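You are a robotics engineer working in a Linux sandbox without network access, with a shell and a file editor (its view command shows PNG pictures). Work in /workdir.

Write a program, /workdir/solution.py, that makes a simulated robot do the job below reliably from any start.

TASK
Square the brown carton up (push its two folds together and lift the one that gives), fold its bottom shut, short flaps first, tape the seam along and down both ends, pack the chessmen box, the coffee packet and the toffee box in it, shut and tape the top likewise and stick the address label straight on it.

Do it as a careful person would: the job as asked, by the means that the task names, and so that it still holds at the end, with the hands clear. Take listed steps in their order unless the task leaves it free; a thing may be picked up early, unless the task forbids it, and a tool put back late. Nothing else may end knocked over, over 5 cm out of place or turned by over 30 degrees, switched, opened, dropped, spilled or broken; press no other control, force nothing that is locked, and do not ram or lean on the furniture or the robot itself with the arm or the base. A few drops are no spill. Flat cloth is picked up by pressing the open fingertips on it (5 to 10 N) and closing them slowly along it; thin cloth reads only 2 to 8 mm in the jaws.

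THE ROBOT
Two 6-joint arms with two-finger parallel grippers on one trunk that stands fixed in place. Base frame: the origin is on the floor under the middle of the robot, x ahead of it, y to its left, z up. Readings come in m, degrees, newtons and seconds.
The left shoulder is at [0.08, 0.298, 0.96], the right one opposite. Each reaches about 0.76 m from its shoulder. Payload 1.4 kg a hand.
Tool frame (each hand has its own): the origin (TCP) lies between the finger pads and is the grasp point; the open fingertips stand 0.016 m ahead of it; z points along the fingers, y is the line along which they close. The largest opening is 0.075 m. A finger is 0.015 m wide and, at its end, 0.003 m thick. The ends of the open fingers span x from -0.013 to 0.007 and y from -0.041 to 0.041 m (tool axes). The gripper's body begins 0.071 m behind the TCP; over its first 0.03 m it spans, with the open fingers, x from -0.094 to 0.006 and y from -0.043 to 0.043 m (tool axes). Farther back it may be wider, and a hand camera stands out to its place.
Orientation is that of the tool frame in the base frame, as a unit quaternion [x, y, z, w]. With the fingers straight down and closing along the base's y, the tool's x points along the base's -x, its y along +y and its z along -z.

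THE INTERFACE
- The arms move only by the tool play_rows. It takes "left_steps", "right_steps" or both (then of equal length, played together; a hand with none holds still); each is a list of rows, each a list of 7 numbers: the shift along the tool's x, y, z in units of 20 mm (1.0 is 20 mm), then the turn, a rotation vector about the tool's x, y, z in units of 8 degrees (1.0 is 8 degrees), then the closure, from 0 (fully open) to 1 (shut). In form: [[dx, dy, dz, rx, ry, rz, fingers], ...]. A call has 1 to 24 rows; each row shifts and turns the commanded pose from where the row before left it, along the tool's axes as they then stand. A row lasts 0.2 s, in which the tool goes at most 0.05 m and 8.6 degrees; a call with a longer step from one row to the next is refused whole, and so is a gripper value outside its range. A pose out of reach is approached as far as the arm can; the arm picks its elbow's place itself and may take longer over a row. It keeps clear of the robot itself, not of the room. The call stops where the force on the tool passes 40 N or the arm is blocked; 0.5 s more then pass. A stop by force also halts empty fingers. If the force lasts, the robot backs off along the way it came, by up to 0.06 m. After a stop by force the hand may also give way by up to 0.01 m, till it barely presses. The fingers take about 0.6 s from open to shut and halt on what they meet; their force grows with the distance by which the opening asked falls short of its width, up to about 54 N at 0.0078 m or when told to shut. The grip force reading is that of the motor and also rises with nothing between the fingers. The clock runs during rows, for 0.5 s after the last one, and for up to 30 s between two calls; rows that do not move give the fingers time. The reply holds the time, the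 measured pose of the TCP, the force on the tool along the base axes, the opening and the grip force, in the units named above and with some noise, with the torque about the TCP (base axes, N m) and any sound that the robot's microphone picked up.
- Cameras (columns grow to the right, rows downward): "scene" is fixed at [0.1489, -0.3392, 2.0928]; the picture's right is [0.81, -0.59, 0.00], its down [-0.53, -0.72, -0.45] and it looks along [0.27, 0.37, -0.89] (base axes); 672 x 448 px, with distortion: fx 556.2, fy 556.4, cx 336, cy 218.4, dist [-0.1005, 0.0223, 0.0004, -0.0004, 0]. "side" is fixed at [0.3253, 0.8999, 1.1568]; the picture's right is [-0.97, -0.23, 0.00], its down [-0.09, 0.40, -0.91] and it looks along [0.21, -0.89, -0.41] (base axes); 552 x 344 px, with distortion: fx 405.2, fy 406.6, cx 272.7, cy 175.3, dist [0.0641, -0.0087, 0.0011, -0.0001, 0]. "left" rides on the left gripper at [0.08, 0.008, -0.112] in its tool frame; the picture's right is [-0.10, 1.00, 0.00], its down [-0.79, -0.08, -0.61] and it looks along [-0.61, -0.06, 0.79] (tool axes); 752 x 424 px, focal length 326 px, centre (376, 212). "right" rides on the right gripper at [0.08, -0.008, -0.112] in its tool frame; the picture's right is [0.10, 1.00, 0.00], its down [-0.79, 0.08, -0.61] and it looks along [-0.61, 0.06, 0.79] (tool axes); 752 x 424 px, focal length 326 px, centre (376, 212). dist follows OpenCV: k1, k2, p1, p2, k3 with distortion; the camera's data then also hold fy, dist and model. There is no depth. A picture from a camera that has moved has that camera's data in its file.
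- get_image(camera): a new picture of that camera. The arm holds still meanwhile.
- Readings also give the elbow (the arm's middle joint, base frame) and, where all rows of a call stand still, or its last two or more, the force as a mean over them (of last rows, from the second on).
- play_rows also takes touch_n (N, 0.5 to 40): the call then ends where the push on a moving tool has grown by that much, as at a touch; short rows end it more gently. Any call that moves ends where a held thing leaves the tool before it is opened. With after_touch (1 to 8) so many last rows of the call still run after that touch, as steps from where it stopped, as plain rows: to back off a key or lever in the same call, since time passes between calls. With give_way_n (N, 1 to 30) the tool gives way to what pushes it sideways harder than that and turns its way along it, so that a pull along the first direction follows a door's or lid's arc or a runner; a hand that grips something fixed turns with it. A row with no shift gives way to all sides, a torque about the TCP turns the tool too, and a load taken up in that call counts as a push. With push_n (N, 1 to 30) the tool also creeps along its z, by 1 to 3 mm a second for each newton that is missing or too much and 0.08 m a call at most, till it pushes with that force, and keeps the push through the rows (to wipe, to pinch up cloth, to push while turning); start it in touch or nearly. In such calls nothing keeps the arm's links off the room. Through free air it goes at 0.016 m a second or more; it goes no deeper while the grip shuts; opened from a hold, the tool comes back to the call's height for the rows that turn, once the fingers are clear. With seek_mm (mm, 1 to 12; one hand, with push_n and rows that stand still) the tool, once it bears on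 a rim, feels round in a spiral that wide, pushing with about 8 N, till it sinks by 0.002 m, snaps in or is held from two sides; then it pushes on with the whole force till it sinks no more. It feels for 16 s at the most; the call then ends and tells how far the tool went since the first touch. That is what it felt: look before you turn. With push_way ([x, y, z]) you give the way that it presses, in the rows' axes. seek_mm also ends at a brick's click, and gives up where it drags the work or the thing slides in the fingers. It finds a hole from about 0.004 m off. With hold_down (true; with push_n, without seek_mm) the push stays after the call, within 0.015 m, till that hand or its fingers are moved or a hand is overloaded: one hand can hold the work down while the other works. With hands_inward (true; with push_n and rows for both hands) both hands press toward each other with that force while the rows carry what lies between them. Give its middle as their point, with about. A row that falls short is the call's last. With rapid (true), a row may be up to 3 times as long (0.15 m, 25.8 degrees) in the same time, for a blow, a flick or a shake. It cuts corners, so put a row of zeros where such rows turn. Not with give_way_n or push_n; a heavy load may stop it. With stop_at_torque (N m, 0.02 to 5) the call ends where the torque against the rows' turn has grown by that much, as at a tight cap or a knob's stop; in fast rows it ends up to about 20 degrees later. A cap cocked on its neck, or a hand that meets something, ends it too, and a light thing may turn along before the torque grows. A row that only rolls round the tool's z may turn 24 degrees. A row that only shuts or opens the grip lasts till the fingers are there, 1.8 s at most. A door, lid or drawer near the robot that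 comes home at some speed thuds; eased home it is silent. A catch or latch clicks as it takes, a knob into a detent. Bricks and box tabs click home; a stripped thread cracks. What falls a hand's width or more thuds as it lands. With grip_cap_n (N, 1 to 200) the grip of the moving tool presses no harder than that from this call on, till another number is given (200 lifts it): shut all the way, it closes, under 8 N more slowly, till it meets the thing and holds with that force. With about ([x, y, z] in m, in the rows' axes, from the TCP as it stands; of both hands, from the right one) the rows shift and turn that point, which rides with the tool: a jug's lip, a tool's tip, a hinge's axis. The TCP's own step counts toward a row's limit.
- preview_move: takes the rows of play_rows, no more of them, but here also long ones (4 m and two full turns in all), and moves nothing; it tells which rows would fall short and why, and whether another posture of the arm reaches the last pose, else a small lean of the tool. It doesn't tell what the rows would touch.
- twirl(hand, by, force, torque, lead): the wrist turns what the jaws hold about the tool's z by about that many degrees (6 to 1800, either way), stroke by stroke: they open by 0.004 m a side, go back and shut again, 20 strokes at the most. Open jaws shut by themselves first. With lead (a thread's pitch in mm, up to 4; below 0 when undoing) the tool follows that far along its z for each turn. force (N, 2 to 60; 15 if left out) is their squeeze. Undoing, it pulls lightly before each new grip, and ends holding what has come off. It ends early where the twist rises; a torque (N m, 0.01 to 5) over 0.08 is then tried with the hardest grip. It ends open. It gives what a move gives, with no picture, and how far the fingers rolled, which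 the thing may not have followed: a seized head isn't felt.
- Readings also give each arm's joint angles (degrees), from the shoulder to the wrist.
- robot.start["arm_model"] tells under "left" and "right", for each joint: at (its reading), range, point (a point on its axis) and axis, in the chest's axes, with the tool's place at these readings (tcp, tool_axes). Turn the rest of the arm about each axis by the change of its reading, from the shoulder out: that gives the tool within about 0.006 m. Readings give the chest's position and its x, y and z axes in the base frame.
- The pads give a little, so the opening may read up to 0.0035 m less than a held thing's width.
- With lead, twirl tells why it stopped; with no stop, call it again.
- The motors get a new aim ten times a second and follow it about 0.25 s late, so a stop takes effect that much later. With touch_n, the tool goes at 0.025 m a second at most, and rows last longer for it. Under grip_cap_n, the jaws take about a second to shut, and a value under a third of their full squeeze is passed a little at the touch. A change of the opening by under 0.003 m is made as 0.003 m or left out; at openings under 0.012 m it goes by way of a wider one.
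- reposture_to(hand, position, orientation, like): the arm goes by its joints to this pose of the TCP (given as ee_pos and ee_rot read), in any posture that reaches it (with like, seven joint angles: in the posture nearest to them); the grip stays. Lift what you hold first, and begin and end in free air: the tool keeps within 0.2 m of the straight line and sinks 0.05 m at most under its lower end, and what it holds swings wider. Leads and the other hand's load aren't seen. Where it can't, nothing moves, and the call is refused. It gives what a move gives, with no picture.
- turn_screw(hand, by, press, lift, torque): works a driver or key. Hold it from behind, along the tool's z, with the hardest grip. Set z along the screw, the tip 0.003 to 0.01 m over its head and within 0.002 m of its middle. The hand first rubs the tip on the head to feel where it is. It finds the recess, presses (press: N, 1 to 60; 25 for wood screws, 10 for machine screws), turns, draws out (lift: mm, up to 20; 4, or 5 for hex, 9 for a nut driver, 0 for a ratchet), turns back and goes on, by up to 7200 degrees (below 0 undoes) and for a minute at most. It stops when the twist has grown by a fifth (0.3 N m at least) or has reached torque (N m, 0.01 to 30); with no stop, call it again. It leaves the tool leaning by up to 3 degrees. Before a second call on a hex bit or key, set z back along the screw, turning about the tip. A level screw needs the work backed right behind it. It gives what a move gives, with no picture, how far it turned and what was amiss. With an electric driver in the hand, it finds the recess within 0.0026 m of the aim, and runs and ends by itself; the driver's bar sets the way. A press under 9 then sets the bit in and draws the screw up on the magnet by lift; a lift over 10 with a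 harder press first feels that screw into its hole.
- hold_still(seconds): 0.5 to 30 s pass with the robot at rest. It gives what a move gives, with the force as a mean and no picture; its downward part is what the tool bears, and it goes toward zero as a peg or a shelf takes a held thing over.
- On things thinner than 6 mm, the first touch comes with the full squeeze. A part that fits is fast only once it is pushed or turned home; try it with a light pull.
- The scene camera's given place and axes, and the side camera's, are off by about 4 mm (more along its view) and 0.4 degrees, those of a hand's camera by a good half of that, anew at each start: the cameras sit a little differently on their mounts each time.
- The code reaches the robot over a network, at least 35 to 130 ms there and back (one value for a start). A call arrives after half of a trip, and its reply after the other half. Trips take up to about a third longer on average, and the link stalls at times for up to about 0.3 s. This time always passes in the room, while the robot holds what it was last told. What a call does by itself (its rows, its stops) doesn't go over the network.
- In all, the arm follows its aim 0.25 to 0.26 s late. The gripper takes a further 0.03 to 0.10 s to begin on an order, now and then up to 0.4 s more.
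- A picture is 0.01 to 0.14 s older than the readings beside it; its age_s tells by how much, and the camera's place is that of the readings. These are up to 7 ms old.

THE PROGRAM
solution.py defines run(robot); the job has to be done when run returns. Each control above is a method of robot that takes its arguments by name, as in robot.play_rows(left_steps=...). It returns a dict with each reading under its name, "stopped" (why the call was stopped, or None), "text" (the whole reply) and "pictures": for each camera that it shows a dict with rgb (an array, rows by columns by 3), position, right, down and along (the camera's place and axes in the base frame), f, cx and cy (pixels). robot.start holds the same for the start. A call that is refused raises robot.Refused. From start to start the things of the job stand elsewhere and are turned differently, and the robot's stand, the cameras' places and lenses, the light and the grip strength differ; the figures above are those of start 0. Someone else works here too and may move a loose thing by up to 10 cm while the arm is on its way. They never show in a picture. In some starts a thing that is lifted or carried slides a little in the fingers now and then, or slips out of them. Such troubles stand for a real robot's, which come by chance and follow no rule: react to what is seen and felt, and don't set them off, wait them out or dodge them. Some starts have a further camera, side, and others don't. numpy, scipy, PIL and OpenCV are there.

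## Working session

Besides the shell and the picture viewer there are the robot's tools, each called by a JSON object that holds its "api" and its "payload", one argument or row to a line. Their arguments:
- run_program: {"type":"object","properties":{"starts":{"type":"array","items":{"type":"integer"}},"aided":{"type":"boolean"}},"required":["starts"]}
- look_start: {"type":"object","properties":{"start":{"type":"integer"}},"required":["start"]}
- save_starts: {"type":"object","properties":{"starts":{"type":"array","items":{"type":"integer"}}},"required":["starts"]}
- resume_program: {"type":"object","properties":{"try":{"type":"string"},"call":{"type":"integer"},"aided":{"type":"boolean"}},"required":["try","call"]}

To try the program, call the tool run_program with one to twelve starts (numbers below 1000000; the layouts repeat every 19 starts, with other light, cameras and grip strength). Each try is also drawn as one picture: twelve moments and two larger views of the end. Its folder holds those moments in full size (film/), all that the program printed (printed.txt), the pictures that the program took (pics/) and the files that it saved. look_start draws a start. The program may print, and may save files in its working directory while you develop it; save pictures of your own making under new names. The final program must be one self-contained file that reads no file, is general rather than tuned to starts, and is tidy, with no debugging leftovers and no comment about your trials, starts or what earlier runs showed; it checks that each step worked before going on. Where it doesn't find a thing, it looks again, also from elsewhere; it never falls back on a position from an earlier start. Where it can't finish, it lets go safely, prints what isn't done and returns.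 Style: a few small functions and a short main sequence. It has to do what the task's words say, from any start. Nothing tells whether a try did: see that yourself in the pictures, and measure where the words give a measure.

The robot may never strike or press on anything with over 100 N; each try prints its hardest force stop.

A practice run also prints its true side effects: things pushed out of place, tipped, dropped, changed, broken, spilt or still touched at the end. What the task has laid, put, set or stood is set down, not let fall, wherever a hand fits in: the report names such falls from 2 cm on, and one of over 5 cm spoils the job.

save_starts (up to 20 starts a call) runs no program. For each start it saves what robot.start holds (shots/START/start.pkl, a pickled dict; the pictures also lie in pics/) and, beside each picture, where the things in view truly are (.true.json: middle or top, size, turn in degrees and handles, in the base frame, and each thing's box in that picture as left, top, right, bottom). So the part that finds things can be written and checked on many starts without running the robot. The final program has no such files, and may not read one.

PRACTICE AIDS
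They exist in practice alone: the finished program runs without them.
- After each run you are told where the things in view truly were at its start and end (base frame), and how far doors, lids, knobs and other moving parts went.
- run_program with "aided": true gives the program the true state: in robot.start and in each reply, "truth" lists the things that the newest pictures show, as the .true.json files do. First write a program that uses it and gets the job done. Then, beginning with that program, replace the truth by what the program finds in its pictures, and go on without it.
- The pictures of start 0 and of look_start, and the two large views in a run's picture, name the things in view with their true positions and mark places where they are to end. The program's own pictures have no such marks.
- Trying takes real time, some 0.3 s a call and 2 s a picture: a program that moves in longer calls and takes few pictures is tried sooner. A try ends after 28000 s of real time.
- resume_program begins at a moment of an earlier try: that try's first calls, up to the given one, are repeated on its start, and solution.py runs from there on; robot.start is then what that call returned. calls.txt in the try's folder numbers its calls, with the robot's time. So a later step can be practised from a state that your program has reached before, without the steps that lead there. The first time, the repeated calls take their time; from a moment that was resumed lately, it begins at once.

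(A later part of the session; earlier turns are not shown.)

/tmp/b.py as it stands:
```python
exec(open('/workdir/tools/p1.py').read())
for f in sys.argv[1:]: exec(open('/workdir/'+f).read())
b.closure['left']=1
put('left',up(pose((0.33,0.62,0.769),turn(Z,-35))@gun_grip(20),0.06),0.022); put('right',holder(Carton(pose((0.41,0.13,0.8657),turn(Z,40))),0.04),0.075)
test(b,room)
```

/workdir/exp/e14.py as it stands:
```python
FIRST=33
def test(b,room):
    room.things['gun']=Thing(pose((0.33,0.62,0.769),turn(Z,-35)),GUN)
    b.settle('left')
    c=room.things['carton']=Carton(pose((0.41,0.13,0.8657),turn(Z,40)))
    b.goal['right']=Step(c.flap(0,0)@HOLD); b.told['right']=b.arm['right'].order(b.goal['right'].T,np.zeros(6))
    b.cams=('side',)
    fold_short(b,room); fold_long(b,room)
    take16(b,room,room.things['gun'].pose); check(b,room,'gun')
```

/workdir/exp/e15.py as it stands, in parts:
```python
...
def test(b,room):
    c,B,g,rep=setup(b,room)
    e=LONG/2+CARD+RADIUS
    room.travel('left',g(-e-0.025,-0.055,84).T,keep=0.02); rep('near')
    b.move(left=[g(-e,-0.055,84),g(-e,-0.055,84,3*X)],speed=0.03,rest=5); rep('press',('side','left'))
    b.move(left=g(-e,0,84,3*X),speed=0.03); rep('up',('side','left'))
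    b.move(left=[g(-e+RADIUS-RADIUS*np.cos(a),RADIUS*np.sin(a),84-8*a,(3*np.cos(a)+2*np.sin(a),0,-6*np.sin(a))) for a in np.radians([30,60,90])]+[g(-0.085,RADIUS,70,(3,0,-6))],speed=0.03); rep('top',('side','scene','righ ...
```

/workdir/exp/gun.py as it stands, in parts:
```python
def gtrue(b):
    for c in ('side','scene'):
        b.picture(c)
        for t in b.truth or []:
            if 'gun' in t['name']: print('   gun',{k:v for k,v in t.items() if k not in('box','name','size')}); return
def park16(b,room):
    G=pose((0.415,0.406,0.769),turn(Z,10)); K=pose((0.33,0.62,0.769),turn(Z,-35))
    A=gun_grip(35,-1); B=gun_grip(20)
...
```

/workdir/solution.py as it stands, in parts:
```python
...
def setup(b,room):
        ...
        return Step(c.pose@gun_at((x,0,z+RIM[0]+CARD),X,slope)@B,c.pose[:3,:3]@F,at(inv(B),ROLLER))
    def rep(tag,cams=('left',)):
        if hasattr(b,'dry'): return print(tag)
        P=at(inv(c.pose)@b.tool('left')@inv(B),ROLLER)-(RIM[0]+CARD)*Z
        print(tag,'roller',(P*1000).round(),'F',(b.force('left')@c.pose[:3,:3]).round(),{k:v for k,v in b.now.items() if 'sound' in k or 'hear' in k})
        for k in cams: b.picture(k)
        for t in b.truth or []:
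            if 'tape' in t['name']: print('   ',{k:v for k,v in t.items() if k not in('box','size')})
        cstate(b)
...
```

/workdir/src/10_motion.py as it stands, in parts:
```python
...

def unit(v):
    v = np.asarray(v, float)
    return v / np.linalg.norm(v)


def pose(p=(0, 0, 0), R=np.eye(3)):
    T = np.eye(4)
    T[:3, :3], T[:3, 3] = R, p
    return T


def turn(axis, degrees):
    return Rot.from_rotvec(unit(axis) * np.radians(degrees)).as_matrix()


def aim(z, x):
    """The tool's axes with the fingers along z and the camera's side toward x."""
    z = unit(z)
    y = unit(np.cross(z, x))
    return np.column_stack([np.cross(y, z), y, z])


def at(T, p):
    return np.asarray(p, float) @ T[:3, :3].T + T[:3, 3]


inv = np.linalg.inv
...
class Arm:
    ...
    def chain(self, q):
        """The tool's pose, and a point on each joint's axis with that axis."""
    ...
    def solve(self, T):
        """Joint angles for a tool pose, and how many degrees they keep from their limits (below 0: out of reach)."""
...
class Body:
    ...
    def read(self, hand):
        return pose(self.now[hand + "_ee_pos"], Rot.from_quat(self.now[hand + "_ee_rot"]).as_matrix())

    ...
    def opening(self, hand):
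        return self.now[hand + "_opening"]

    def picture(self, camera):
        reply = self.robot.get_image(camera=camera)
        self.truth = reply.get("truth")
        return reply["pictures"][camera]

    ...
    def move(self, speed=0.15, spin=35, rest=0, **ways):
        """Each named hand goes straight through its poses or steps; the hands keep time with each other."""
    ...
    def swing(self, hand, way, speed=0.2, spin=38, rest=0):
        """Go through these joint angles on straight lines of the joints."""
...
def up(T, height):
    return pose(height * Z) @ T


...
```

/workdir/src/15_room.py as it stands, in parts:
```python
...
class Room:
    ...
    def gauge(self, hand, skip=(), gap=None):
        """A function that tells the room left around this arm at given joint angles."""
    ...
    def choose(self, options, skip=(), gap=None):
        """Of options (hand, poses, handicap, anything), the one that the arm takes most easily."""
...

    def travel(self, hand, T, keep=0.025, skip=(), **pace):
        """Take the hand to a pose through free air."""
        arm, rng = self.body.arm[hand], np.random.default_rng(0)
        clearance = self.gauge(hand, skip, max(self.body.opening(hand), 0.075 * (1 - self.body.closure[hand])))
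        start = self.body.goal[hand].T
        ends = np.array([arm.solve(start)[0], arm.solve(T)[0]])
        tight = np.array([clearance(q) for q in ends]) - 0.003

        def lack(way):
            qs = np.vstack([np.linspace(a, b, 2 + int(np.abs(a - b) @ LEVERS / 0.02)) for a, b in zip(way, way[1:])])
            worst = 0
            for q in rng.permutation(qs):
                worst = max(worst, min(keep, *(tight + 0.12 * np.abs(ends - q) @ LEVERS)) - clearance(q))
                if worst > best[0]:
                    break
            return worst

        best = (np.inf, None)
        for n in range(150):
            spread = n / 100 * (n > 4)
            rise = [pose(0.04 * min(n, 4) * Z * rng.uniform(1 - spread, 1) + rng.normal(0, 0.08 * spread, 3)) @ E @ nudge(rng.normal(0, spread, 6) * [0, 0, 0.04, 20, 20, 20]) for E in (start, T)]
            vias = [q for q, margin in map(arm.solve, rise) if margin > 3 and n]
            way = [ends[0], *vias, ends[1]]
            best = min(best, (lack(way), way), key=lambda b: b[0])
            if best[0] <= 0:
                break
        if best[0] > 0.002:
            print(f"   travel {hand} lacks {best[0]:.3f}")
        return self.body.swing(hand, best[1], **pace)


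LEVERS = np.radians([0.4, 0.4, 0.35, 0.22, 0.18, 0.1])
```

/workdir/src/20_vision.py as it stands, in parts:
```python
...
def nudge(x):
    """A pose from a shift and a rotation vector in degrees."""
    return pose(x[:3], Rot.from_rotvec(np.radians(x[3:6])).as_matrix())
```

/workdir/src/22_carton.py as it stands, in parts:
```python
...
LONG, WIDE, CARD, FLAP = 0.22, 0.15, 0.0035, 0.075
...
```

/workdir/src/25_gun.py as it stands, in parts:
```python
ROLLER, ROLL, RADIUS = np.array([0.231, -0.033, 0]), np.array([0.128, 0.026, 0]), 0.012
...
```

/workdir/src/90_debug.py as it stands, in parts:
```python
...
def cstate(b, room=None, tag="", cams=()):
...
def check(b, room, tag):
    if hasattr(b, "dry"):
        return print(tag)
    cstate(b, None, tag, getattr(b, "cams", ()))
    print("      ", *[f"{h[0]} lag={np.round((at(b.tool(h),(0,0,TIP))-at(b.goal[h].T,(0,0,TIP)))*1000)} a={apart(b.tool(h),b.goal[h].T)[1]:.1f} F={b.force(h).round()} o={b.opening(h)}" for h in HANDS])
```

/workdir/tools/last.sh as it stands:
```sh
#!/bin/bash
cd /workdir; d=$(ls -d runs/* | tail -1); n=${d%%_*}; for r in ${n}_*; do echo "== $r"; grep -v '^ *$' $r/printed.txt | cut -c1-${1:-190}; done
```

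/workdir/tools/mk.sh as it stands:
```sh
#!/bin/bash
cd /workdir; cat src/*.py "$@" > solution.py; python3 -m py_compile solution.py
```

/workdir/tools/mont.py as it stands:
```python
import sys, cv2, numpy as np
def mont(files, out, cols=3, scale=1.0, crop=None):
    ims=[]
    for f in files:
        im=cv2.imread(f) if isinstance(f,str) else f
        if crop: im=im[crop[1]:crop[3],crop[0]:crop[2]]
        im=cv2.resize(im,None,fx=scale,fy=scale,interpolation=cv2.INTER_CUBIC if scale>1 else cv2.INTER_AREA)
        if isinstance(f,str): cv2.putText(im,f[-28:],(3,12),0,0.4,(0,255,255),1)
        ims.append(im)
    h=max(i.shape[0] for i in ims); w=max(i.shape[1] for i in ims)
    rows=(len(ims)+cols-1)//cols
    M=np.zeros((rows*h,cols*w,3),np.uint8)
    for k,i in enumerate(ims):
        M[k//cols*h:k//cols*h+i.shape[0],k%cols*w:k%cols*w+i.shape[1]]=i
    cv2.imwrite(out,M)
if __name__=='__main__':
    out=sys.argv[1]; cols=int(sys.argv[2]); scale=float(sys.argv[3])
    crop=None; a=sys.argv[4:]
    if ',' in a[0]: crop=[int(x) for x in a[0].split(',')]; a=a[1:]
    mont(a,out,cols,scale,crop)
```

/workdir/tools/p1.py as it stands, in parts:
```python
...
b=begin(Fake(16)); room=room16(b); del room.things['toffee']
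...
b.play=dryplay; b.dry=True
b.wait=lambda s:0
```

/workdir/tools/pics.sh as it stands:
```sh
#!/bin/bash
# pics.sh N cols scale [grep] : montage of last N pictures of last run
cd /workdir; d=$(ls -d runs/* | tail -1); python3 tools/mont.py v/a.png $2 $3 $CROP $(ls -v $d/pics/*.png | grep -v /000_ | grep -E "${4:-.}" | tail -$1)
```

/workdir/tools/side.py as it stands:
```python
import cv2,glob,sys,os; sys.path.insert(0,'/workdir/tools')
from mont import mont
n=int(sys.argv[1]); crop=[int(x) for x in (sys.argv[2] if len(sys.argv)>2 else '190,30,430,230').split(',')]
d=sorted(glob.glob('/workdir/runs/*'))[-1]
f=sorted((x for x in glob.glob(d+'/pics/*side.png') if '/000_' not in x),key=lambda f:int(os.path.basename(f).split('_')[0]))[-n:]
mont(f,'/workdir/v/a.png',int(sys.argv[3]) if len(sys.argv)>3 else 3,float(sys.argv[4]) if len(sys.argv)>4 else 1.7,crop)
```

```bash
cd /workdir && python3 - <<'E'
s=open('src/15_room.py').read()
a=s.index('    def travel(')
s=s[:a]+'''    def travel(self, hand, T, keep=0.025, skip=(), **pace):
        """Take the hand to a pose through free air."""
        arm = self.body.arm[hand]
        clearance = self.gauge(hand, skip, max(self.body.opening(hand), 0.075 * (1 - self.body.closure[hand])))
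        for margin in (keep, keep / 2, keep / 5):
            way = find_way(arm, clearance, self.body.goal[hand].T, T, margin)
            if way:
                return self.body.swing(hand, way, **pace)
            print("   travel", hand, "lacks", margin)
        raise Trouble(f"there is no free way for the {hand} hand")


LEVERS = np.radians([0.4, 0.4, 0.35, 0.25, 0.2, 0.12])


def find_way(arm, clearance, start, goal, keep):
    """Joint angles between which straight moves keep clear, found by growing a tree from either end."""
    rng = np.random.default_rng(0)
    ends = np.array([arm.solve(start)[0], arm.solve(goal)[0]])
    tight = np.array([clearance(q) for q in ends]) - 0.003

    def free(a, b):
        qs = rng.permutation(np.linspace(a, b, 2 + int(np.abs(a - b) @ LEVERS / 0.015)))
        return all(clearance(q) >= min(keep, *(tight + 0.12 * np.abs(ends - q) @ LEVERS)) for q in qs)

    if free(*ends):
        return list(ends)
    trees = [[[q]] for q in ends]
    for n in range(600):
        tree, other = trees[n % 2], trees[1 - n % 2]
        branch = tree[-1] if n < 8 else tree[rng.integers(len(tree))]
        spread = rng.normal(0, rng.uniform(0.2, 1), 6) * (n >= 8)
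        q, margin = arm.solve(pose(0.04 * Z + 0.08 * spread[:3]) @ arm.chain(branch[-1])[0] @ nudge(spread * [0, 0, 0, 20, 20, 20]))
        if margin > 3 and free(branch[-1], q):
            tree.append(branch + [q])
            nearest = min(other, key=lambda b: np.abs(b[-1] - q) @ LEVERS)
            for mate in (nearest, other[-1]):
                if free(q, mate[-1]):
                    way = (tree[-1] + mate[::-1])[::1 - n % 2 * 2]
                    for k in range(len(way) - 2, 0, -1):
                        if free(way[k - 1], way[k + 1]):
                            del way[k]
                    return way
    return None
'''
open('src/15_room.py','w').write(s)
s=open('src/10_motion.py').read()
s=s.replace('''def unit(v):''','''class Trouble(Exception):
    """A step didn't work."""


def unit(v):''',1)
open('src/10_motion.py','w').write(s)
E
time python3 /tmp/b.py exp/gun.py exp/e15.py; sed -i 's/g(-0.085,RADIUS,70/g(-0.098,RADIUS,72/' exp/e15.py;  tools/mk.sh exp/gun.py exp/e15.py
```

```text
     left rows 41 margin 4@6 room 7@40 other 42@39 [-86.  40.  90.  83.  34.  49.]
near
     left rows 11 margin 39@0 room -18@5 other 45@2 
press
     left rows 10 margin 41@0 room -18@0 other 46@9 
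up
     left rows 18 margin 51@17 room -18@14 other 12@17 
top
real	0m1.314s
user	0m1.139s
sys	0m0.167s
```

{"api": "resume_program", "payload": {
  "try": "044_start16",
  "call": 79,
  "aided": true
}}

```text
start 16: the program ran to its end; ended at 199 s after 14 calls; force stops 0; side effects: parcel back bottom is still touched; parcel front bottom is still touched; parcel gun is still touched; picture: runs/045_start16/film.png
truly, at the start (base frame, m): brown carton middle [0.425, 0.19, 0.742], turned -90.0 degrees; chessmen box middle [0.528, -0.234, 0.761], turned 90.0 degrees; brown carton inside top [0.38, 0.19, 0.818], turned -90.0 degrees; coffee packet middle [0.655, -0.317, 0.76], turned -19.0 degrees; toffee box middle [0.601, 0.009, 0.757], turned 64.0 degrees; address label middle [0.355, -0.255, 0.815], turned -90.0 degrees; brown carton front bottom flap middle [0.336, 0.19, 0.742], turned to 0.0 degrees (shut 90.0, open 0.0); brown carton back bottom flap middle [0.336, 0.04, 0.751], turned to 0.0 degrees (shut 90.0, open 0.0); brown carton left bottom flap middle [0.34, 0.225, 0.748], turned to 0.0 degrees (shut 90.0, open 0.0); brown carton right bottom flap middle [0.34, 0.005, 0.744], turned to -0.0 degrees (shut 90.0, open 0.0); brown carton back wall middle [0.425, 0.04, 0.751], turned to 178.0 degrees (shut 90.0, open 0.0); brown carton left wall middle [0.425, 0.225, 0.748], turned to 2.0 degrees (shut 90.0, open 0.0); brown carton right wall middle [0.425, 0.005, 0.744], turned to 2.0 degrees (shut 90.0, open 0.0); brown carton front top flap middle [0.514, 0.19, 0.742], turned to 0.0 degrees (shut 90.0, open 0.0); brown carton back top flap middle [0.514, 0.04, 0.751], turned to 0.0 degrees (shut 90.0, open 0.0); brown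 carton left top flap middle [0.51, 0.225, 0.748], turned to 0.0 degrees (shut 90.0, open 0.0)
truly, at the end (base frame, m): brown carton middle [0.371, 0.197, 0.866], turned -141.0 degrees; chessmen box middle [0.528, -0.234, 0.761], turned 90.0 degrees; brown carton inside top [0.419, 0.137, 0.911], turned -141.0 degrees; coffee packet middle [0.655, -0.317, 0.76], turned -19.0 degrees; toffee box middle [0.601, 0.009, 0.757], turned 64.0 degrees; address label middle [0.355, -0.255, 0.815], turned -90.0 degrees; brown carton back bottom flap middle [0.444, 0.107, 0.917], turned to 90.3 degrees (shut 90.0, open 0.0); brown carton left bottom flap middle [0.477, 0.183, 0.913], turned to 90.2 degrees (shut 90.0, open 0.0); brown carton front bottom flap middle [0.395, 0.167, 0.917], turned to 90.3 degrees (shut 90.0, open 0.0); red tape gun middle [0.319, 0.071, 1.061], turned -154.0 degrees; brown carton back wall middle [0.468, 0.077, 0.866], turned to 89.7 degrees (shut 90.0, open 0.0); brown carton right bottom flap middle [0.362, 0.091, 0.913], turned to 90.0 degrees (shut 90.0, open 0.0); brown carton left wall middle [0.507, 0.207, 0.866], turned to 90.3 degrees (shut 90.0, open 0.0); brown carton back top flap middle [0.468, 0.077, 0.778], turned to 0.5 degrees (shut 90.0, open 0.0); brown carton left top flap middle [0.507, 0.206, 0.781], turned to 1.2 degrees (shut 90.0, open 0.0); brown carton front top flap middle [0.374, 0.194, 0.778], turned to 5.2 degrees (shut 90.0, open 0.0)
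truly, parts that move: brown carton front bottom flap turns from 90 (shut) to 0 (open) degrees: 0 at the start, 0 to 90.4 on the way, 90.3 at the end; brown carton back bottom flap turns from 90 (shut) to 0 (open) degrees: 0 at the start, -10.9 to 90.3 on the way, 90.3 at the end; brown carton left bottom flap turns from 90 (shut) to 0 (open) degrees: 0 at the start, 0 to 146.8 on the way, 90.2 at the end; brown carton right bottom flap turns from 90 (shut) to 0 (open) degrees: -0 at the start, -0 to 103.3 on the way, 90 at the end; brown carton back wall turns from 90 (shut) to 0 (open) degrees: 178 at the start, 89.5 to 178 on the way, 89.7 at the end; brown carton left wall turns from 90 (shut) to 0 (open) degrees: 2 at the start, 2 to 90.5 on the way, 90.3 at the end; brown carton right wall turns from 90 (shut) to 0 (open) degrees: 2 at the start, 2 to 90.5 on the way, 90.3 at the end; brown carton front top flap turns from 90 (shut) to 0 (open) degrees: 0 at the start, 0 to 8.2 on the way, 5.2 at the end
```

```bash
cd /workdir && tools/last.sh; tools/pics.sh 6 3 0.65
```

```text
== runs/045_start16
near roller [-147.    4.  -57.] F [-1.  0.  0.] {}
    {'name': 'red tape gun', 'centre': [0.271, 0.02, 1.005], 'yaw': -144.0, 'tilt': 90, 'foot_top_z': [0.847, 1.163], 'handles': [[0.29, 0.035, 1.097]]}
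 #82 c=[0.419 0.137 0.865] yaw=39 z=[-0.  0.  1.] a=90 un=[0. 1. 0. 0.] ov=[90. 90. 90. 90.]
press roller [-119.    4.  -57.] F [-4.  2. -5.] {}
    {'name': 'red tape gun', 'centre': [0.291, 0.035, 1.006], 'yaw': -144.0, 'tilt': 90, 'foot_top_z': [0.847, 1.164], 'handles': [[0.31, 0.05, 1.097]]}
 #85 c=[0.42  0.137 0.865] yaw=39 z=[-0.  0.  1.] a=90 un=[0. 1. 0. 0.] ov=[90. 90. 90. 90.]
up roller [-117.    1.   -0.] F [-1.  1. -5.] {}
    {'name': 'red tape gun', 'centre': [0.292, 0.033, 1.062], 'yaw': -137.0, 'tilt': 90, 'foot_top_z': [0.904, 1.22], 'handles': [[0.311, 0.049, 1.154]]}
 #88 c=[0.42  0.137 0.865] yaw=39 z=[-0.  0.  1.] a=90 un=[0. 1. 0. 0.] ov=[90. 90. 90. 90.]
top roller [-115.   27.   -7.] F [-8.  2. -7.] {'heard': 'rip'}
    {'name': 'red tape gun', 'centre': [0.319, 0.071, 1.061], 'yaw': -154.0, 'tilt': 85, 'foot_top_z': [0.894, 1.229], 'handles': [[0.363, 0.097, 1.141]]}
 #93 c=[0.42  0.137 0.865] yaw=39 z=[-0.  0.  1.] a=90 un=[0. 1. 0. 0.] ov=[90. 90. 90. 90.]
```

View /workdir/v/a.png

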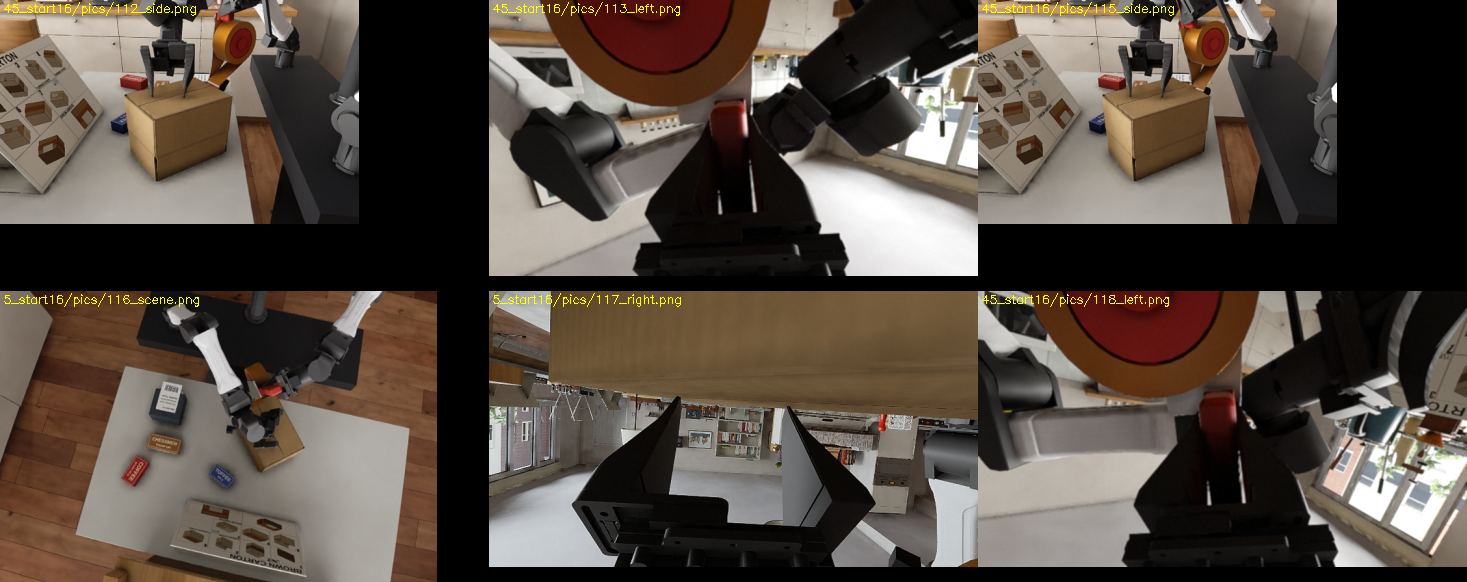

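```bash
cd /workdir && python3 tools/side.py 3 290,20,420,190 3 3.6; tail -16 runs/045_start16/calls.txt | cut -c1-160; python3 - <<'E'
import pickle
L=pickle.load(open('/workdir/runs/045_start16/log.pkl','rb'))
for r in L:
    if 'heard' in r: print({k:v for k,v in r.items() if k not in('truth','told') and not k.startswith('right') and 'chest' not in k})
print([t['name'] for t in L[-3]['truth']])
E
```

```text
78 176.8 s play_rows
79 178.4 s play_rows
80 185.0 s play_rows
81 189.0 s play_rows
82 189.1 s get_image
83 191.9 s play_rows
84 191.9 s get_image
85 192.0 s get_image
86 194.7 s play_rows
87 194.7 s get_image
88 194.8 s get_image
89 198.4 s play_rows
90 198.5 s get_image
91 198.6 s get_image
92 198.7 s get_image
93 198.8 s get_image
{'n': 89, 'name': 'play_rows', 'args': {}, 'stopped': None, 'time': 198.4, 'left_ee_pos': [0.354, 0.0888, 1.0925], 'left_ee_rot': [0.237, 0.81, -0.347, 0.41], 'left_ft_force': [-7.4, -3.3, -7.2], 'left_torque': [-0.41, 0.61, 0.09], 'left_opening': 0.022, 'left_gripper_force': 51.1, 'left_joint angles': [20.9, -18.4, 0.0, 116.3, 21.9, 58.0, 7.0], 'left_elbow': [0.001, 0.3219, 1.211], "left joints allow a turn about the tool's z of": [120.0, -110.0], 'heard': 'rip'}
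['brown carton', 'chessmen box', 'brown carton inside', 'coffee packet', 'toffee box', 'address label', 'brown carton back bottom flap', 'brown carton left bottom flap', 'brown carton front bottom flap', 'red tape gun', 'brown carton back wall', 'brown carton right bottom flap', 'brown carton left wall', 'brown carton back top flap', 'brown carton left top flap', 'brown carton front top flap']
```

View /workdir/v/a.png

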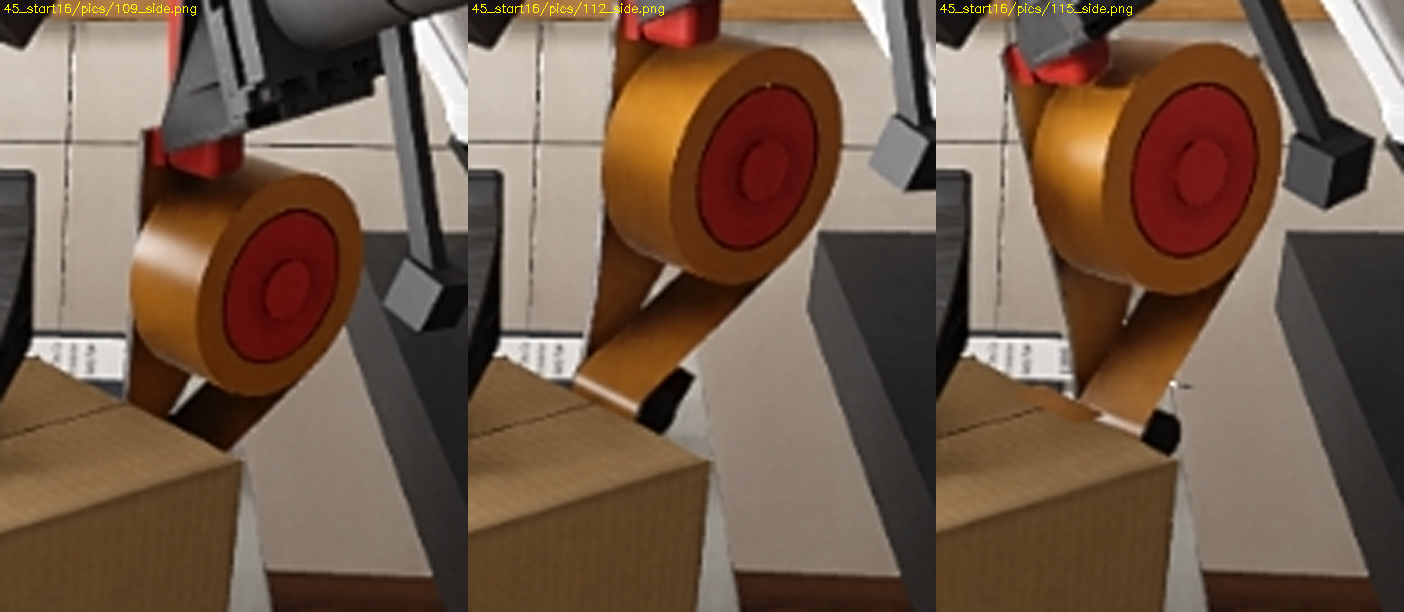

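```bash
cd /workdir && cat src/20_vision.py | head -60; python3 - <<'E'
s=open('exp/e15.py').read()
open('exp/tp.py','w').write(s[:s.index('def test')].replace("""        for t in b.truth or []:
            if 'tape' in t['name']: print('   ',{k:v for k,v in t.items() if k not in('box','size')})
        cstate(b)
""","").replace("def rep(tag,cams=('left',))","def rep(tag,cams=())").replace("{k:v for k,v in b.now.items() if 'sound' in k or 'hear' in k})","b.now.get('heard',''),[(round(1000*(t['foot_top_z'][0]+RADIUS-0.9199)),t['tilt']) for t in b.now['truth'] if 'tape' in t['name']],'#',b.robot.n)")+'''
def peek(b,room,h,target,way,off=35,dist=0.22):
    rng=np.random.default_rng(0); opts=[]
    C=pose([0.08,0,-0.112],aim([-0.61,0,0.79],X))
    for k in range(600):
        w=unit(unit(way)+rng.normal(0,0.35,3))
        T=pose(np.array(target)-dist*rng.uniform(0.8,1.4)*w,aim(w,rng.normal(0,1,3))@turn(X,off*rng.choice([-1,1])))@inv(C)
        opts.append((h,[T],1-w@unit(way)))
    room.travel(h,room.choose(opts)[1][0],keep=0.02)
    if not hasattr(b,'dry'): b.picture(h)
''')
E
cat > exp/e15.py <<'E'
def test(b,room):
    c,B,g,rep=setup(b,room)
    e=LONG/2+CARD+RADIUS
    room.travel('left',g(-e-0.025,-0.055,84).T,keep=0.02); rep('near')
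    b.move(left=[g(-e,-0.055,84),g(-e,-0.055,84,3*X)],speed=0.03,rest=5); rep('press')
    for z in (-0.045,-0.03,-0.015,0):
        b.move(left=g(-e,z,84,3*X),speed=0.03); rep(z)
    for a in np.radians([30,60,90]):
        b.move(left=g(-e+RADIUS-RADIUS*np.cos(a),RADIUS*np.sin(a),84-8*a,(3,0,0)),speed=0.03); rep(round(a,1))
    b.move(left=g(-0.098,RADIUS,72,(3,0,0)),speed=0.03); rep('top',('side',))
    for F in (2,4):
        b.move(left=g(-0.098,RADIUS,72,(3,0,-F)),speed=0.03); rep(F,('side',))
E
tools/mk.sh exp/gun.py exp/tp.py exp/e15.py
```

```text
class View:
    """A picture, its camera and the part of it that the robot doesn't hide."""

    def __init__(self, picture):
        R = np.column_stack([picture[k] for k in ("right", "down", "along")])
        self.pose = self.given = pose(picture["position"], Rot.from_matrix(R).as_matrix())
        self.focal = np.array([picture["f"], picture.get("fy", picture["f"])])
        self.centre = np.array([picture["cx"], picture["cy"]]) - 0.5
        self.dist = picture.get("dist", np.zeros(5))
        self.rgb = cv2.GaussianBlur(picture["rgb"].astype(np.float32), (0, 0), 0.7)
        grey = (np.ptp(self.rgb, axis=2) < 0.2 * self.rgb.max(2)) & (self.rgb.max(2) > 90) & (self.rgb.max(2) < 250)
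        if grey.sum() > 2000:
            cast = np.median(self.rgb[grey] / self.rgb[grey].mean(1, keepdims=True), axis=0)
            self.rgb /= cast
        self.free = np.ones(self.rgb.shape[:2], np.uint8)

    def pixels(self, p):
        """Where points in the camera's own frame show."""
        k1, k2, p1, p2, k3 = self.dist
        x, y = np.moveaxis(np.clip(p[..., :2] / np.maximum(p[..., 2:], 0.004), -20, 20), -1, 0)
        r = np.minimum(x * x + y * y, 1.5)
        g = 1 + r * (k1 + r * (k2 + r * k3))
        return np.stack([x * g + 2 * p1 * x * y + p2 * (r + 2 * x * x), y * g + p1 * (r + 2 * y * y) + 2 * p2 * x * y], -1) * self.focal + self.centre

    def local(self, p):
        return at(inv(self.pose), p)

    def project(self, p):
        return self.pixels(self.local(p))

    def cover(self, shapes):
        """The mask of convex shapes, given by their corners in the camera's frame."""
        mask = np.zeros_like(self.free)
        for shape in shapes:
            if shape[:, 2].max() > 0.004:
                cv2.fillConvexPoly(mask, cv2.convexHull(np.round(self.pixels(shape) * 8).astype(np.int32)), 1, shift=3)
        return mask


def sample(image, uv):
    flat = np.asarray(uv, np.float32).reshape(len(uv), -1, 2)
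    return cv2.remap(image, flat[..., 0], flat[..., 1], cv2.INTER_LINEAR).reshape(np.shape(uv)[:-1] + image.shape[2:])


def ramp(value, low, high):
    return np.clip((value - low) / (high - low), 0, 1)


def brown(rgb):
    r, g, b = np.moveaxis(rgb, -1, 0)
    hue = (g - b) / np.maximum(r - b, 1)
    return (ramp((r - b) / (r + 12), 0.1, 0.5) * ramp(hue, 0.33, 0.5)).astype(np.float32)


def outline(view, boxes, spacing=5):
    """Points on the silhouette of boxes, as weights on their corners, with their outward normals."""
    corners = boxes.reshape(-1, 3)
    pairs = (EDGES + 8 * np.arange(len(boxes))[:, None, None]).reshape(-1, 2)
```

{"api": "resume_program", "payload": {
  "try": "044_start16",
  "call": 79,
  "aided": true
}}

```text
start 16: the program ran to its end; ended at 204 s after 16 calls; force stops 0; side effects: parcel back bottom is still touched; parcel front bottom is still touched; parcel gun is still touched; picture: runs/046_start16/film.png
truly, at the start (base frame, m): brown carton middle [0.425, 0.19, 0.742], turned -90.0 degrees; chessmen box middle [0.528, -0.234, 0.761], turned 90.0 degrees; brown carton inside top [0.38, 0.19, 0.818], turned -90.0 degrees; coffee packet middle [0.655, -0.317, 0.76], turned -19.0 degrees; toffee box middle [0.601, 0.009, 0.757], turned 64.0 degrees; address label middle [0.355, -0.255, 0.815], turned -90.0 degrees; brown carton front bottom flap middle [0.336, 0.19, 0.742], turned to 0.0 degrees (shut 90.0, open 0.0); brown carton back bottom flap middle [0.336, 0.04, 0.751], turned to 0.0 degrees (shut 90.0, open 0.0); brown carton left bottom flap middle [0.34, 0.225, 0.748], turned to 0.0 degrees (shut 90.0, open 0.0); brown carton right bottom flap middle [0.34, 0.005, 0.744], turned to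 -0.0 degrees (shut 90.0, open 0.0); brown carton back wall middle [0.425, 0.04, 0.751], turned to 178.0 degrees (shut 90.0, open 0.0); brown carton left wall middle [0.425, 0.225, 0.748], turned to 2.0 degrees (shut 90.0, open 0.0); brown carton right wall middle [0.425, 0.005, 0.744], turned to 2.0 degrees (shut 90.0, open 0.0); brown carton front top flap middle [0.514, 0.19, 0.742], turned to 0.0 degrees (shut 90.0, open 0.0); brown carton back top flap middle [0.514, 0.04, 0.751], turned to 0.0 degrees (shut 90.0, open 0.0); brown carton left top flap middle [0.51, 0.225, 0.748], turned to 0.0 degrees (shut 90.0, open 0.0)
truly, at the end (base frame, m): brown carton middle [0.371, 0.197, 0.866], turned -141.0 degrees; chessmen box middle [0.528, -0.234, 0.761], turned 90.0 degrees; brown carton inside top [0.419, 0.137, 0.911], turned -141.0 degrees; coffee packet middle [0.655, -0.317, 0.76], turned -19.0 degrees; toffee box middle [0.601, 0.009, 0.757], turned 64.0 degrees; address label middle [0.355, -0.255, 0.815], turned -90.0 degrees; brown carton back bottom flap middle [0.444, 0.107, 0.917], turned to 90.3 degrees (shut 90.0, open 0.0); brown carton left bottom flap middle [0.477, 0.183, 0.913], turned to 90.2 degrees (shut 90.0, open 0.0); brown carton front bottom flap middle [0.395, 0.167, 0.917], turned to 90.3 degrees (shut 90.0, open 0.0); red tape gun middle [0.353, 0.077, 1.08], turned -135.0 degrees; brown carton back wall middle [0.468, 0.077, 0.866], turned to 89.7 degrees (shut 90.0, open 0.0); brown carton left wall middle [0.507, 0.207, 0.866], turned to 90.3 degrees (shut 90.0, open 0.0); brown carton back top flap middle [0.468, 0.077, 0.778], turned to 0.4 degrees (shut 90.0, open 0.0); brown carton left top flap middle [0.506, 0.206, 0.781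], turned to 1.2 degrees (shut 90.0, open 0.0); brown carton front top flap middle [0.373, 0.194, 0.778], turned to 5.4 degrees (shut 90.0, open 0.0); brown carton right top flap middle [0.332, 0.067, 0.781], turned to 0.0 degrees (shut 90.0, open 0.0)
truly, parts that move: brown carton front bottom flap turns from 90 (shut) to 0 (open) degrees: 0 at the start, 0 to 90.3 on the way, 90.3 at the end; brown carton back bottom flap turns from 90 (shut) to 0 (open) degrees: 0 at the start, 0 to 90.3 on the way, 90.3 at the end; brown carton left bottom flap turns from 90 (shut) to 0 (open) degrees: 0 at the start, 0 to 90.3 on the way, 90.2 at the end; brown carton right bottom flap turns from 90 (shut) to 0 (open) degrees: -0 at the start, -0 to 90 on the way, 90 at the end; brown carton back wall turns from 90 (shut) to 0 (open) degrees: 178 at the start, 89.7 to 178 on the way, 89.7 at the end; brown carton left wall turns from 90 (shut) to 0 (open) degrees: 2 at the start, 2 to 90.3 on the way, 90.3 at the end; brown carton right wall turns from 90 (shut) to 0 (open) degrees: 2 at the start, 2 to 2 on the way, 2 at the end; brown carton front top flap turns from 90 (shut) to 0 (open) degrees: 0 at the start, 0 to 5.8 on the way, 5.4 at the end
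```

```bash
cd /workdir && tools/last.sh; python3 tools/side.py 3 300,80,410,170 3 3.6
```

```text
== runs/046_start16
near roller [-148.    5.  -57.] F [-0.  1. -1.]  [(-62, 89)] # 81
press roller [-119.    3.  -57.] F [-3.  1. -5.]  [(-61, 90)] # 82
-0.045 roller [-118.    2.  -47.] F [-2.  1. -7.]  [(-50, 90)] # 83
-0.03 roller [-119.    2.  -31.] F [-2.  1. -5.]  [(-35, 90)] # 84
-0.015 roller [-118.    3.  -16.] F [-2.  1. -7.]  [(-20, 90)] # 85
0 roller [-116.   -0.    3.] F [-1. -1. -6.]  [(-1, 91)] # 86
0.5 roller [-106.   -4.   11.] F [-2.  1. -4.]  [(7, 92)] # 87
1.0 roller [-90.  -4.  13.] F [-1.  1. -3.]  [(9, 91)] # 88
1.6 roller [-82.  -5.  14.] F [ 0. -0. -1.]  [(10, 91)] # 89
top roller [-67.  -6.  13.] F [-2.  2. -6.]  [(9, 91)] # 90
2 roller [-66.  -3.  11.] F [-0. -1. -2.]  [(8, 91)] # 92
4 roller [-67.  -3.  11.] F [-2.  3. -4.] rip [(8, 91)] # 94
```

View /workdir/v/a.png

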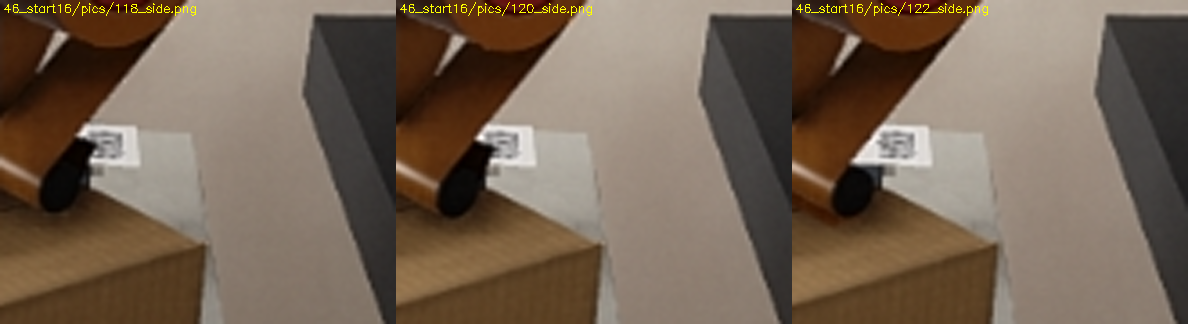

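```bash
cd /workdir && cat > exp/e15.py <<'E'
def test(b,room):
    c,B,g,rep=setup(b,room)
    e=LONG/2+CARD+RADIUS
    room.travel('left',g(-e-0.025,-0.055,84).T,keep=0.02); rep('near')
    b.move(left=g(-e,-0.055,84),speed=0.03)
    for F in (2,3,4,5,6,7,8,9):
        b.move(left=g(-e,-0.055,84,F*X),speed=0.03); rep(F)
        if b.now.get('heard'): break
    cstate(b,None,'',('side',))
    for z in (-0.045,-0.03,-0.015,0):
        b.move(left=g(-e,z,84,(F,0,2)),speed=0.03); rep(z)
    b.picture('side')
    for a in np.radians([30,60,90]):
        b.move(left=g(-e+RADIUS-RADIUS*np.cos(a),RADIUS*np.sin(a),84-8*a,(4,0,0)),speed=0.03); rep(round(a,1))
    b.move(left=g(-0.098,RADIUS,72,(4,0,0)),speed=0.03); rep('top',('side',))
    for F in (2,4):
        b.move(left=g(-0.098,RADIUS,72,(4,0,-F)),speed=0.03); rep(F,('side',))
    cstate(b)
E
tools/mk.sh exp/gun.py exp/tp.py exp/e15.py
```

```text
(no output)
```

{"api": "resume_program", "payload": {
  "try": "044_start16",
  "call": 79,
  "aided": true
}}

```text
start 16: the program ran to its end; ended at 209 s after 26 calls; force stops 0; side effects: parcel back bottom is still touched; parcel front bottom is still touched; parcel gun is still touched; picture: runs/047_start16/film.png
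truly, at the start (base frame, m): brown carton middle [0.425, 0.19, 0.742], turned -90.0 degrees; chessmen box middle [0.528, -0.234, 0.761], turned 90.0 degrees; brown carton inside top [0.38, 0.19, 0.818], turned -90.0 degrees; coffee packet middle [0.655, -0.317, 0.76], turned -19.0 degrees; toffee box middle [0.601, 0.009, 0.757], turned 64.0 degrees; address label middle [0.355, -0.255, 0.815], turned -90.0 degrees; brown carton front bottom flap middle [0.336, 0.19, 0.742], turned to 0.0 degrees (shut 90.0, open 0.0); brown carton back bottom flap middle [0.336, 0.04, 0.751], turned to 0.0 degrees (shut 90.0, open 0.0); brown carton left bottom flap middle [0.34, 0.225, 0.748], turned to 0.0 degrees (shut 90.0, open 0.0); brown carton right bottom flap middle [0.34, 0.005, 0.744], turned to -0.0 degrees (shut 90.0, open 0.0); brown carton back wall middle [0.425, 0.04, 0.751], turned to 178.0 degrees (shut 90.0, open 0.0); brown carton left wall middle [0.425, 0.225, 0.748], turned to 2.0 degrees (shut 90.0, open 0.0); brown carton right wall middle [0.425, 0.005, 0.744], turned to 2.0 degrees (shut 90.0, open 0.0); brown carton front top flap middle [0.514, 0.19, 0.742], turned to 0.0 degrees (shut 90.0, open 0.0); brown carton back top flap middle [0.514, 0.04, 0.751], turned to 0.0 degrees (shut 90.0, open 0.0); brown carton left top flap middle [0.51, 0.225, 0.748], turned to 0.0 degrees (shut 90.0, open 0.0)
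truly, at the end (base frame, m): brown carton middle [0.378, 0.199, 0.866], turned -141.0 degrees; chessmen box middle [0.528, -0.234, 0.761], turned 90.0 degrees; brown carton inside top [0.426, 0.139, 0.911], turned -141.0 degrees; coffee packet middle [0.655, -0.317, 0.76], turned -19.0 degrees; toffee box middle [0.601, 0.009, 0.757], turned 64.0 degrees; address label middle [0.355, -0.255, 0.815], turned -90.0 degrees; brown carton back bottom flap middle [0.452, 0.11, 0.917], turned to 90.3 degrees (shut 90.0, open 0.0); brown carton front bottom flap middle [0.402, 0.169, 0.917], turned to 90.3 degrees (shut 90.0, open 0.0); brown carton left bottom flap middle [0.484, 0.186, 0.913], turned to 90.2 degrees (shut 90.0, open 0.0); red tape gun middle [0.357, 0.08, 1.079], turned -131.0 degrees; brown carton back wall middle [0.476, 0.08, 0.866], turned to 89.7 degrees (shut 90.0, open 0.0); brown carton left wall middle [0.514, 0.21, 0.866], turned to 90.3 degrees (shut 90.0, open 0.0); brown carton back top flap middle [0.475, 0.081, 0.778], turned to 1.2 degrees (shut 90.0, open 0.0); brown carton front top flap middle [0.379, 0.197, 0.778], turned to 3.3 degrees (shut 90.0, open 0.0); brown carton left top flap middle [0.513, 0.21, 0.781], turned to 1.2 degrees (shut 90.0, open 0.0); brown carton right top flap middle [0.34, 0.069, 0.781], turned to 0.0 degrees (shut 90.0, open 0.0)
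truly, parts that move: brown carton front bottom flap turns from 90 (shut) to 0 (open) degrees: 0 at the start, 0 to 90.3 on the way, 90.3 at the end; brown carton back bottom flap turns from 90 (shut) to 0 (open) degrees: 0 at the start, 0 to 90.3 on the way, 90.3 at the end; brown carton left bottom flap turns from 90 (shut) to 0 (open) degrees: 0 at the start, 0 to 90.3 on the way, 90.2 at the end; brown carton right bottom flap turns from 90 (shut) to 0 (open) degrees: -0 at the start, -0 to 90 on the way, 90 at the end; brown carton back wall turns from 90 (shut) to 0 (open) degrees: 178 at the start, 89.7 to 178 on the way, 89.7 at the end; brown carton left wall turns from 90 (shut) to 0 (open) degrees: 2 at the start, 2 to 90.3 on the way, 90.3 at the end; brown carton right wall turns from 90 (shut) to 0 (open) degrees: 2 at the start, 2 to 2 on the way, 2 at the end; brown carton front top flap turns from 90 (shut) to 0 (open) degrees: 0 at the start, 0 to 5.8 on the way, 3.3 at the end
```

```bash
cd /workdir && tools/last.sh; python3 tools/side.py 5 290,70,400,180 5 2.5
```

```text
== runs/047_start16
near roller [-148.    4.  -57.] F [-1.  1.  0.]  [(-61, 90)] # 81
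2 roller [-120.    3.  -56.] F [-1. -1. -1.]  [(-60, 90)] # 83
3 roller [-120.    3.  -56.] F [-1. -2. -2.]  [(-60, 90)] # 84
4 roller [-119.    3.  -56.] F [-5.  4. -9.]  [(-60, 90)] # 85
5 roller [-118.    3.  -55.] F [-5.  1. -7.]  [(-59, 90)] # 86
6 roller [-117.    3.  -55.] F [-6.  0. -6.]  [(-59, 90)] # 87
7 roller [-117.    2.  -55.] F [-6.  2. -6.]  [(-59, 90)] # 88
8 roller [-115.    2.  -54.] F [-6.  2. -7.]  [(-59, 90)] # 89
9 roller [-115.    2.  -54.] F [ -9.   2. -10.]  [(-59, 90)] # 90
 #91 c=[0.42  0.136 0.865] yaw=39 z=[-0. -0.  1.] a=90 un=[1. 1. 5. 0.] ov=[90. 90. 90. 90.]
-0.045 roller [-108.   -8.  -35.] F [-5. -2. -3.] rip [(-41, 92)] # 92
-0.03 roller [-107.   -9.  -20.] F [-6.  0. -7.]  [(-26, 93)] # 93
-0.015 roller [-107.  -10.   -4.] F [-6.  2. -8.] rip [(-9, 93)] # 94
0 roller [-48. -10.  25.] F [-1.  3. -9.] rip [(8, 95)] # 95
0.5 roller [-82.  -5.  13.] F [-1. -0. -5.]  [(9, 92)] # 97
1.0 roller [-78.  -6.  14.] F [-2.  2. -7.]  [(10, 92)] # 98
1.6 roller [-71.  -9.  15.] F [-2.  2. -5.]  [(10, 92)] # 99
top roller [-56.  -9.  15.] F [-0. -0. -3.]  [(11, 92)] # 100
2 roller [-56.  -4.  12.] F [-0.  2. -2.]  [(8, 91)] # 102
4 roller [-56.  -4.  11.] F [0. 0. 2.] rip [(8, 91)] # 104
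 #105 c=[0.427 0.14  0.865] yaw=39 z=[ 0. -0.  1.] a=90 un=[1. 1. 3. 0.] ov=[90. 90. 90. 90.]
```

View /workdir/v/a.png

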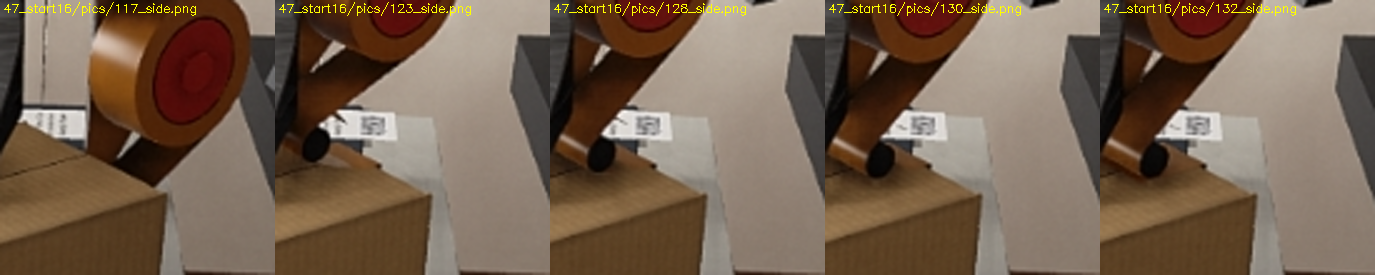

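```bash
cd /workdir && cat > exp/e15.py <<'E'
def test(b,room):
    c,B,g,rep=setup(b,room)
    e=LONG/2+CARD+RADIUS
    room.travel('left',g(-e-0.025,-0.055,84).T,keep=0.02); rep('near')
    b.move(left=[g(-e,-0.055,84),g(-e,-0.055,84,6*X)],speed=0.03,rest=3); rep('press')
    b.move(left=g(-e,-0.035,84,6*X),speed=0.03); rep('up')
    b.move(left=g(-e,-0.008,84,5*X),speed=0.03); rep('up')
    b.move(left=[g(-e,-0.002,84,2*X),g(-e+0.005,RADIUS,80,1*X),g(-0.098,RADIUS,72,0.5*X)],speed=0.03); rep('top')
    b.move(left=g(-0.098,RADIUS,72,(0.5,0,-5))); rep(5)
    b.move(left=g(-0.098,RADIUS,72,(0.5,0,-12))); rep(12)
    b.move(right=[b.goal['right'].T,up(b.goal['right'].T,0.04)],speed=0.05); check(b,room,'let go'); rep('')
    peek(b,room,'right',at(c.pose,(-0.113,0,0.04)),c.pose[:3,:3]@(0.6,1,-0.4),off=0,dist=0.2)
    b.move(left=g(-0.03,RADIUS,62,(1.5,0,-12)),speed=0.04); rep('mid'); check(b,room,'')
    b.picture('right')
    b.move(left=g(0.095,RADIUS,45,(1.5,0,-12)),speed=0.04); rep('end'); check(b,room,'')
    b.picture('right'); b.picture('side')
E
sed -i 's/^b.wait=lambda s:0/b.wait=b.picture=lambda s:0/' tools/p1.py; python3 /tmp/b.py exp/gun.py exp/tp.py exp/e15.py | tail -12; tools/mk.sh exp/gun.py exp/tp.py exp/e15.py
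```

```text
12
     right rows 9 margin 41@8 room 25@0 other 20@8 
let go

   chose [1. 1.] right ()
     right rows 26 margin 26@25 room 39@1 other 21@24 
     left rows 13 margin 37@12 room -19@5 other 38@0 
mid

     left rows 22 margin 19@21 room -20@10 other 110@0 
end
```

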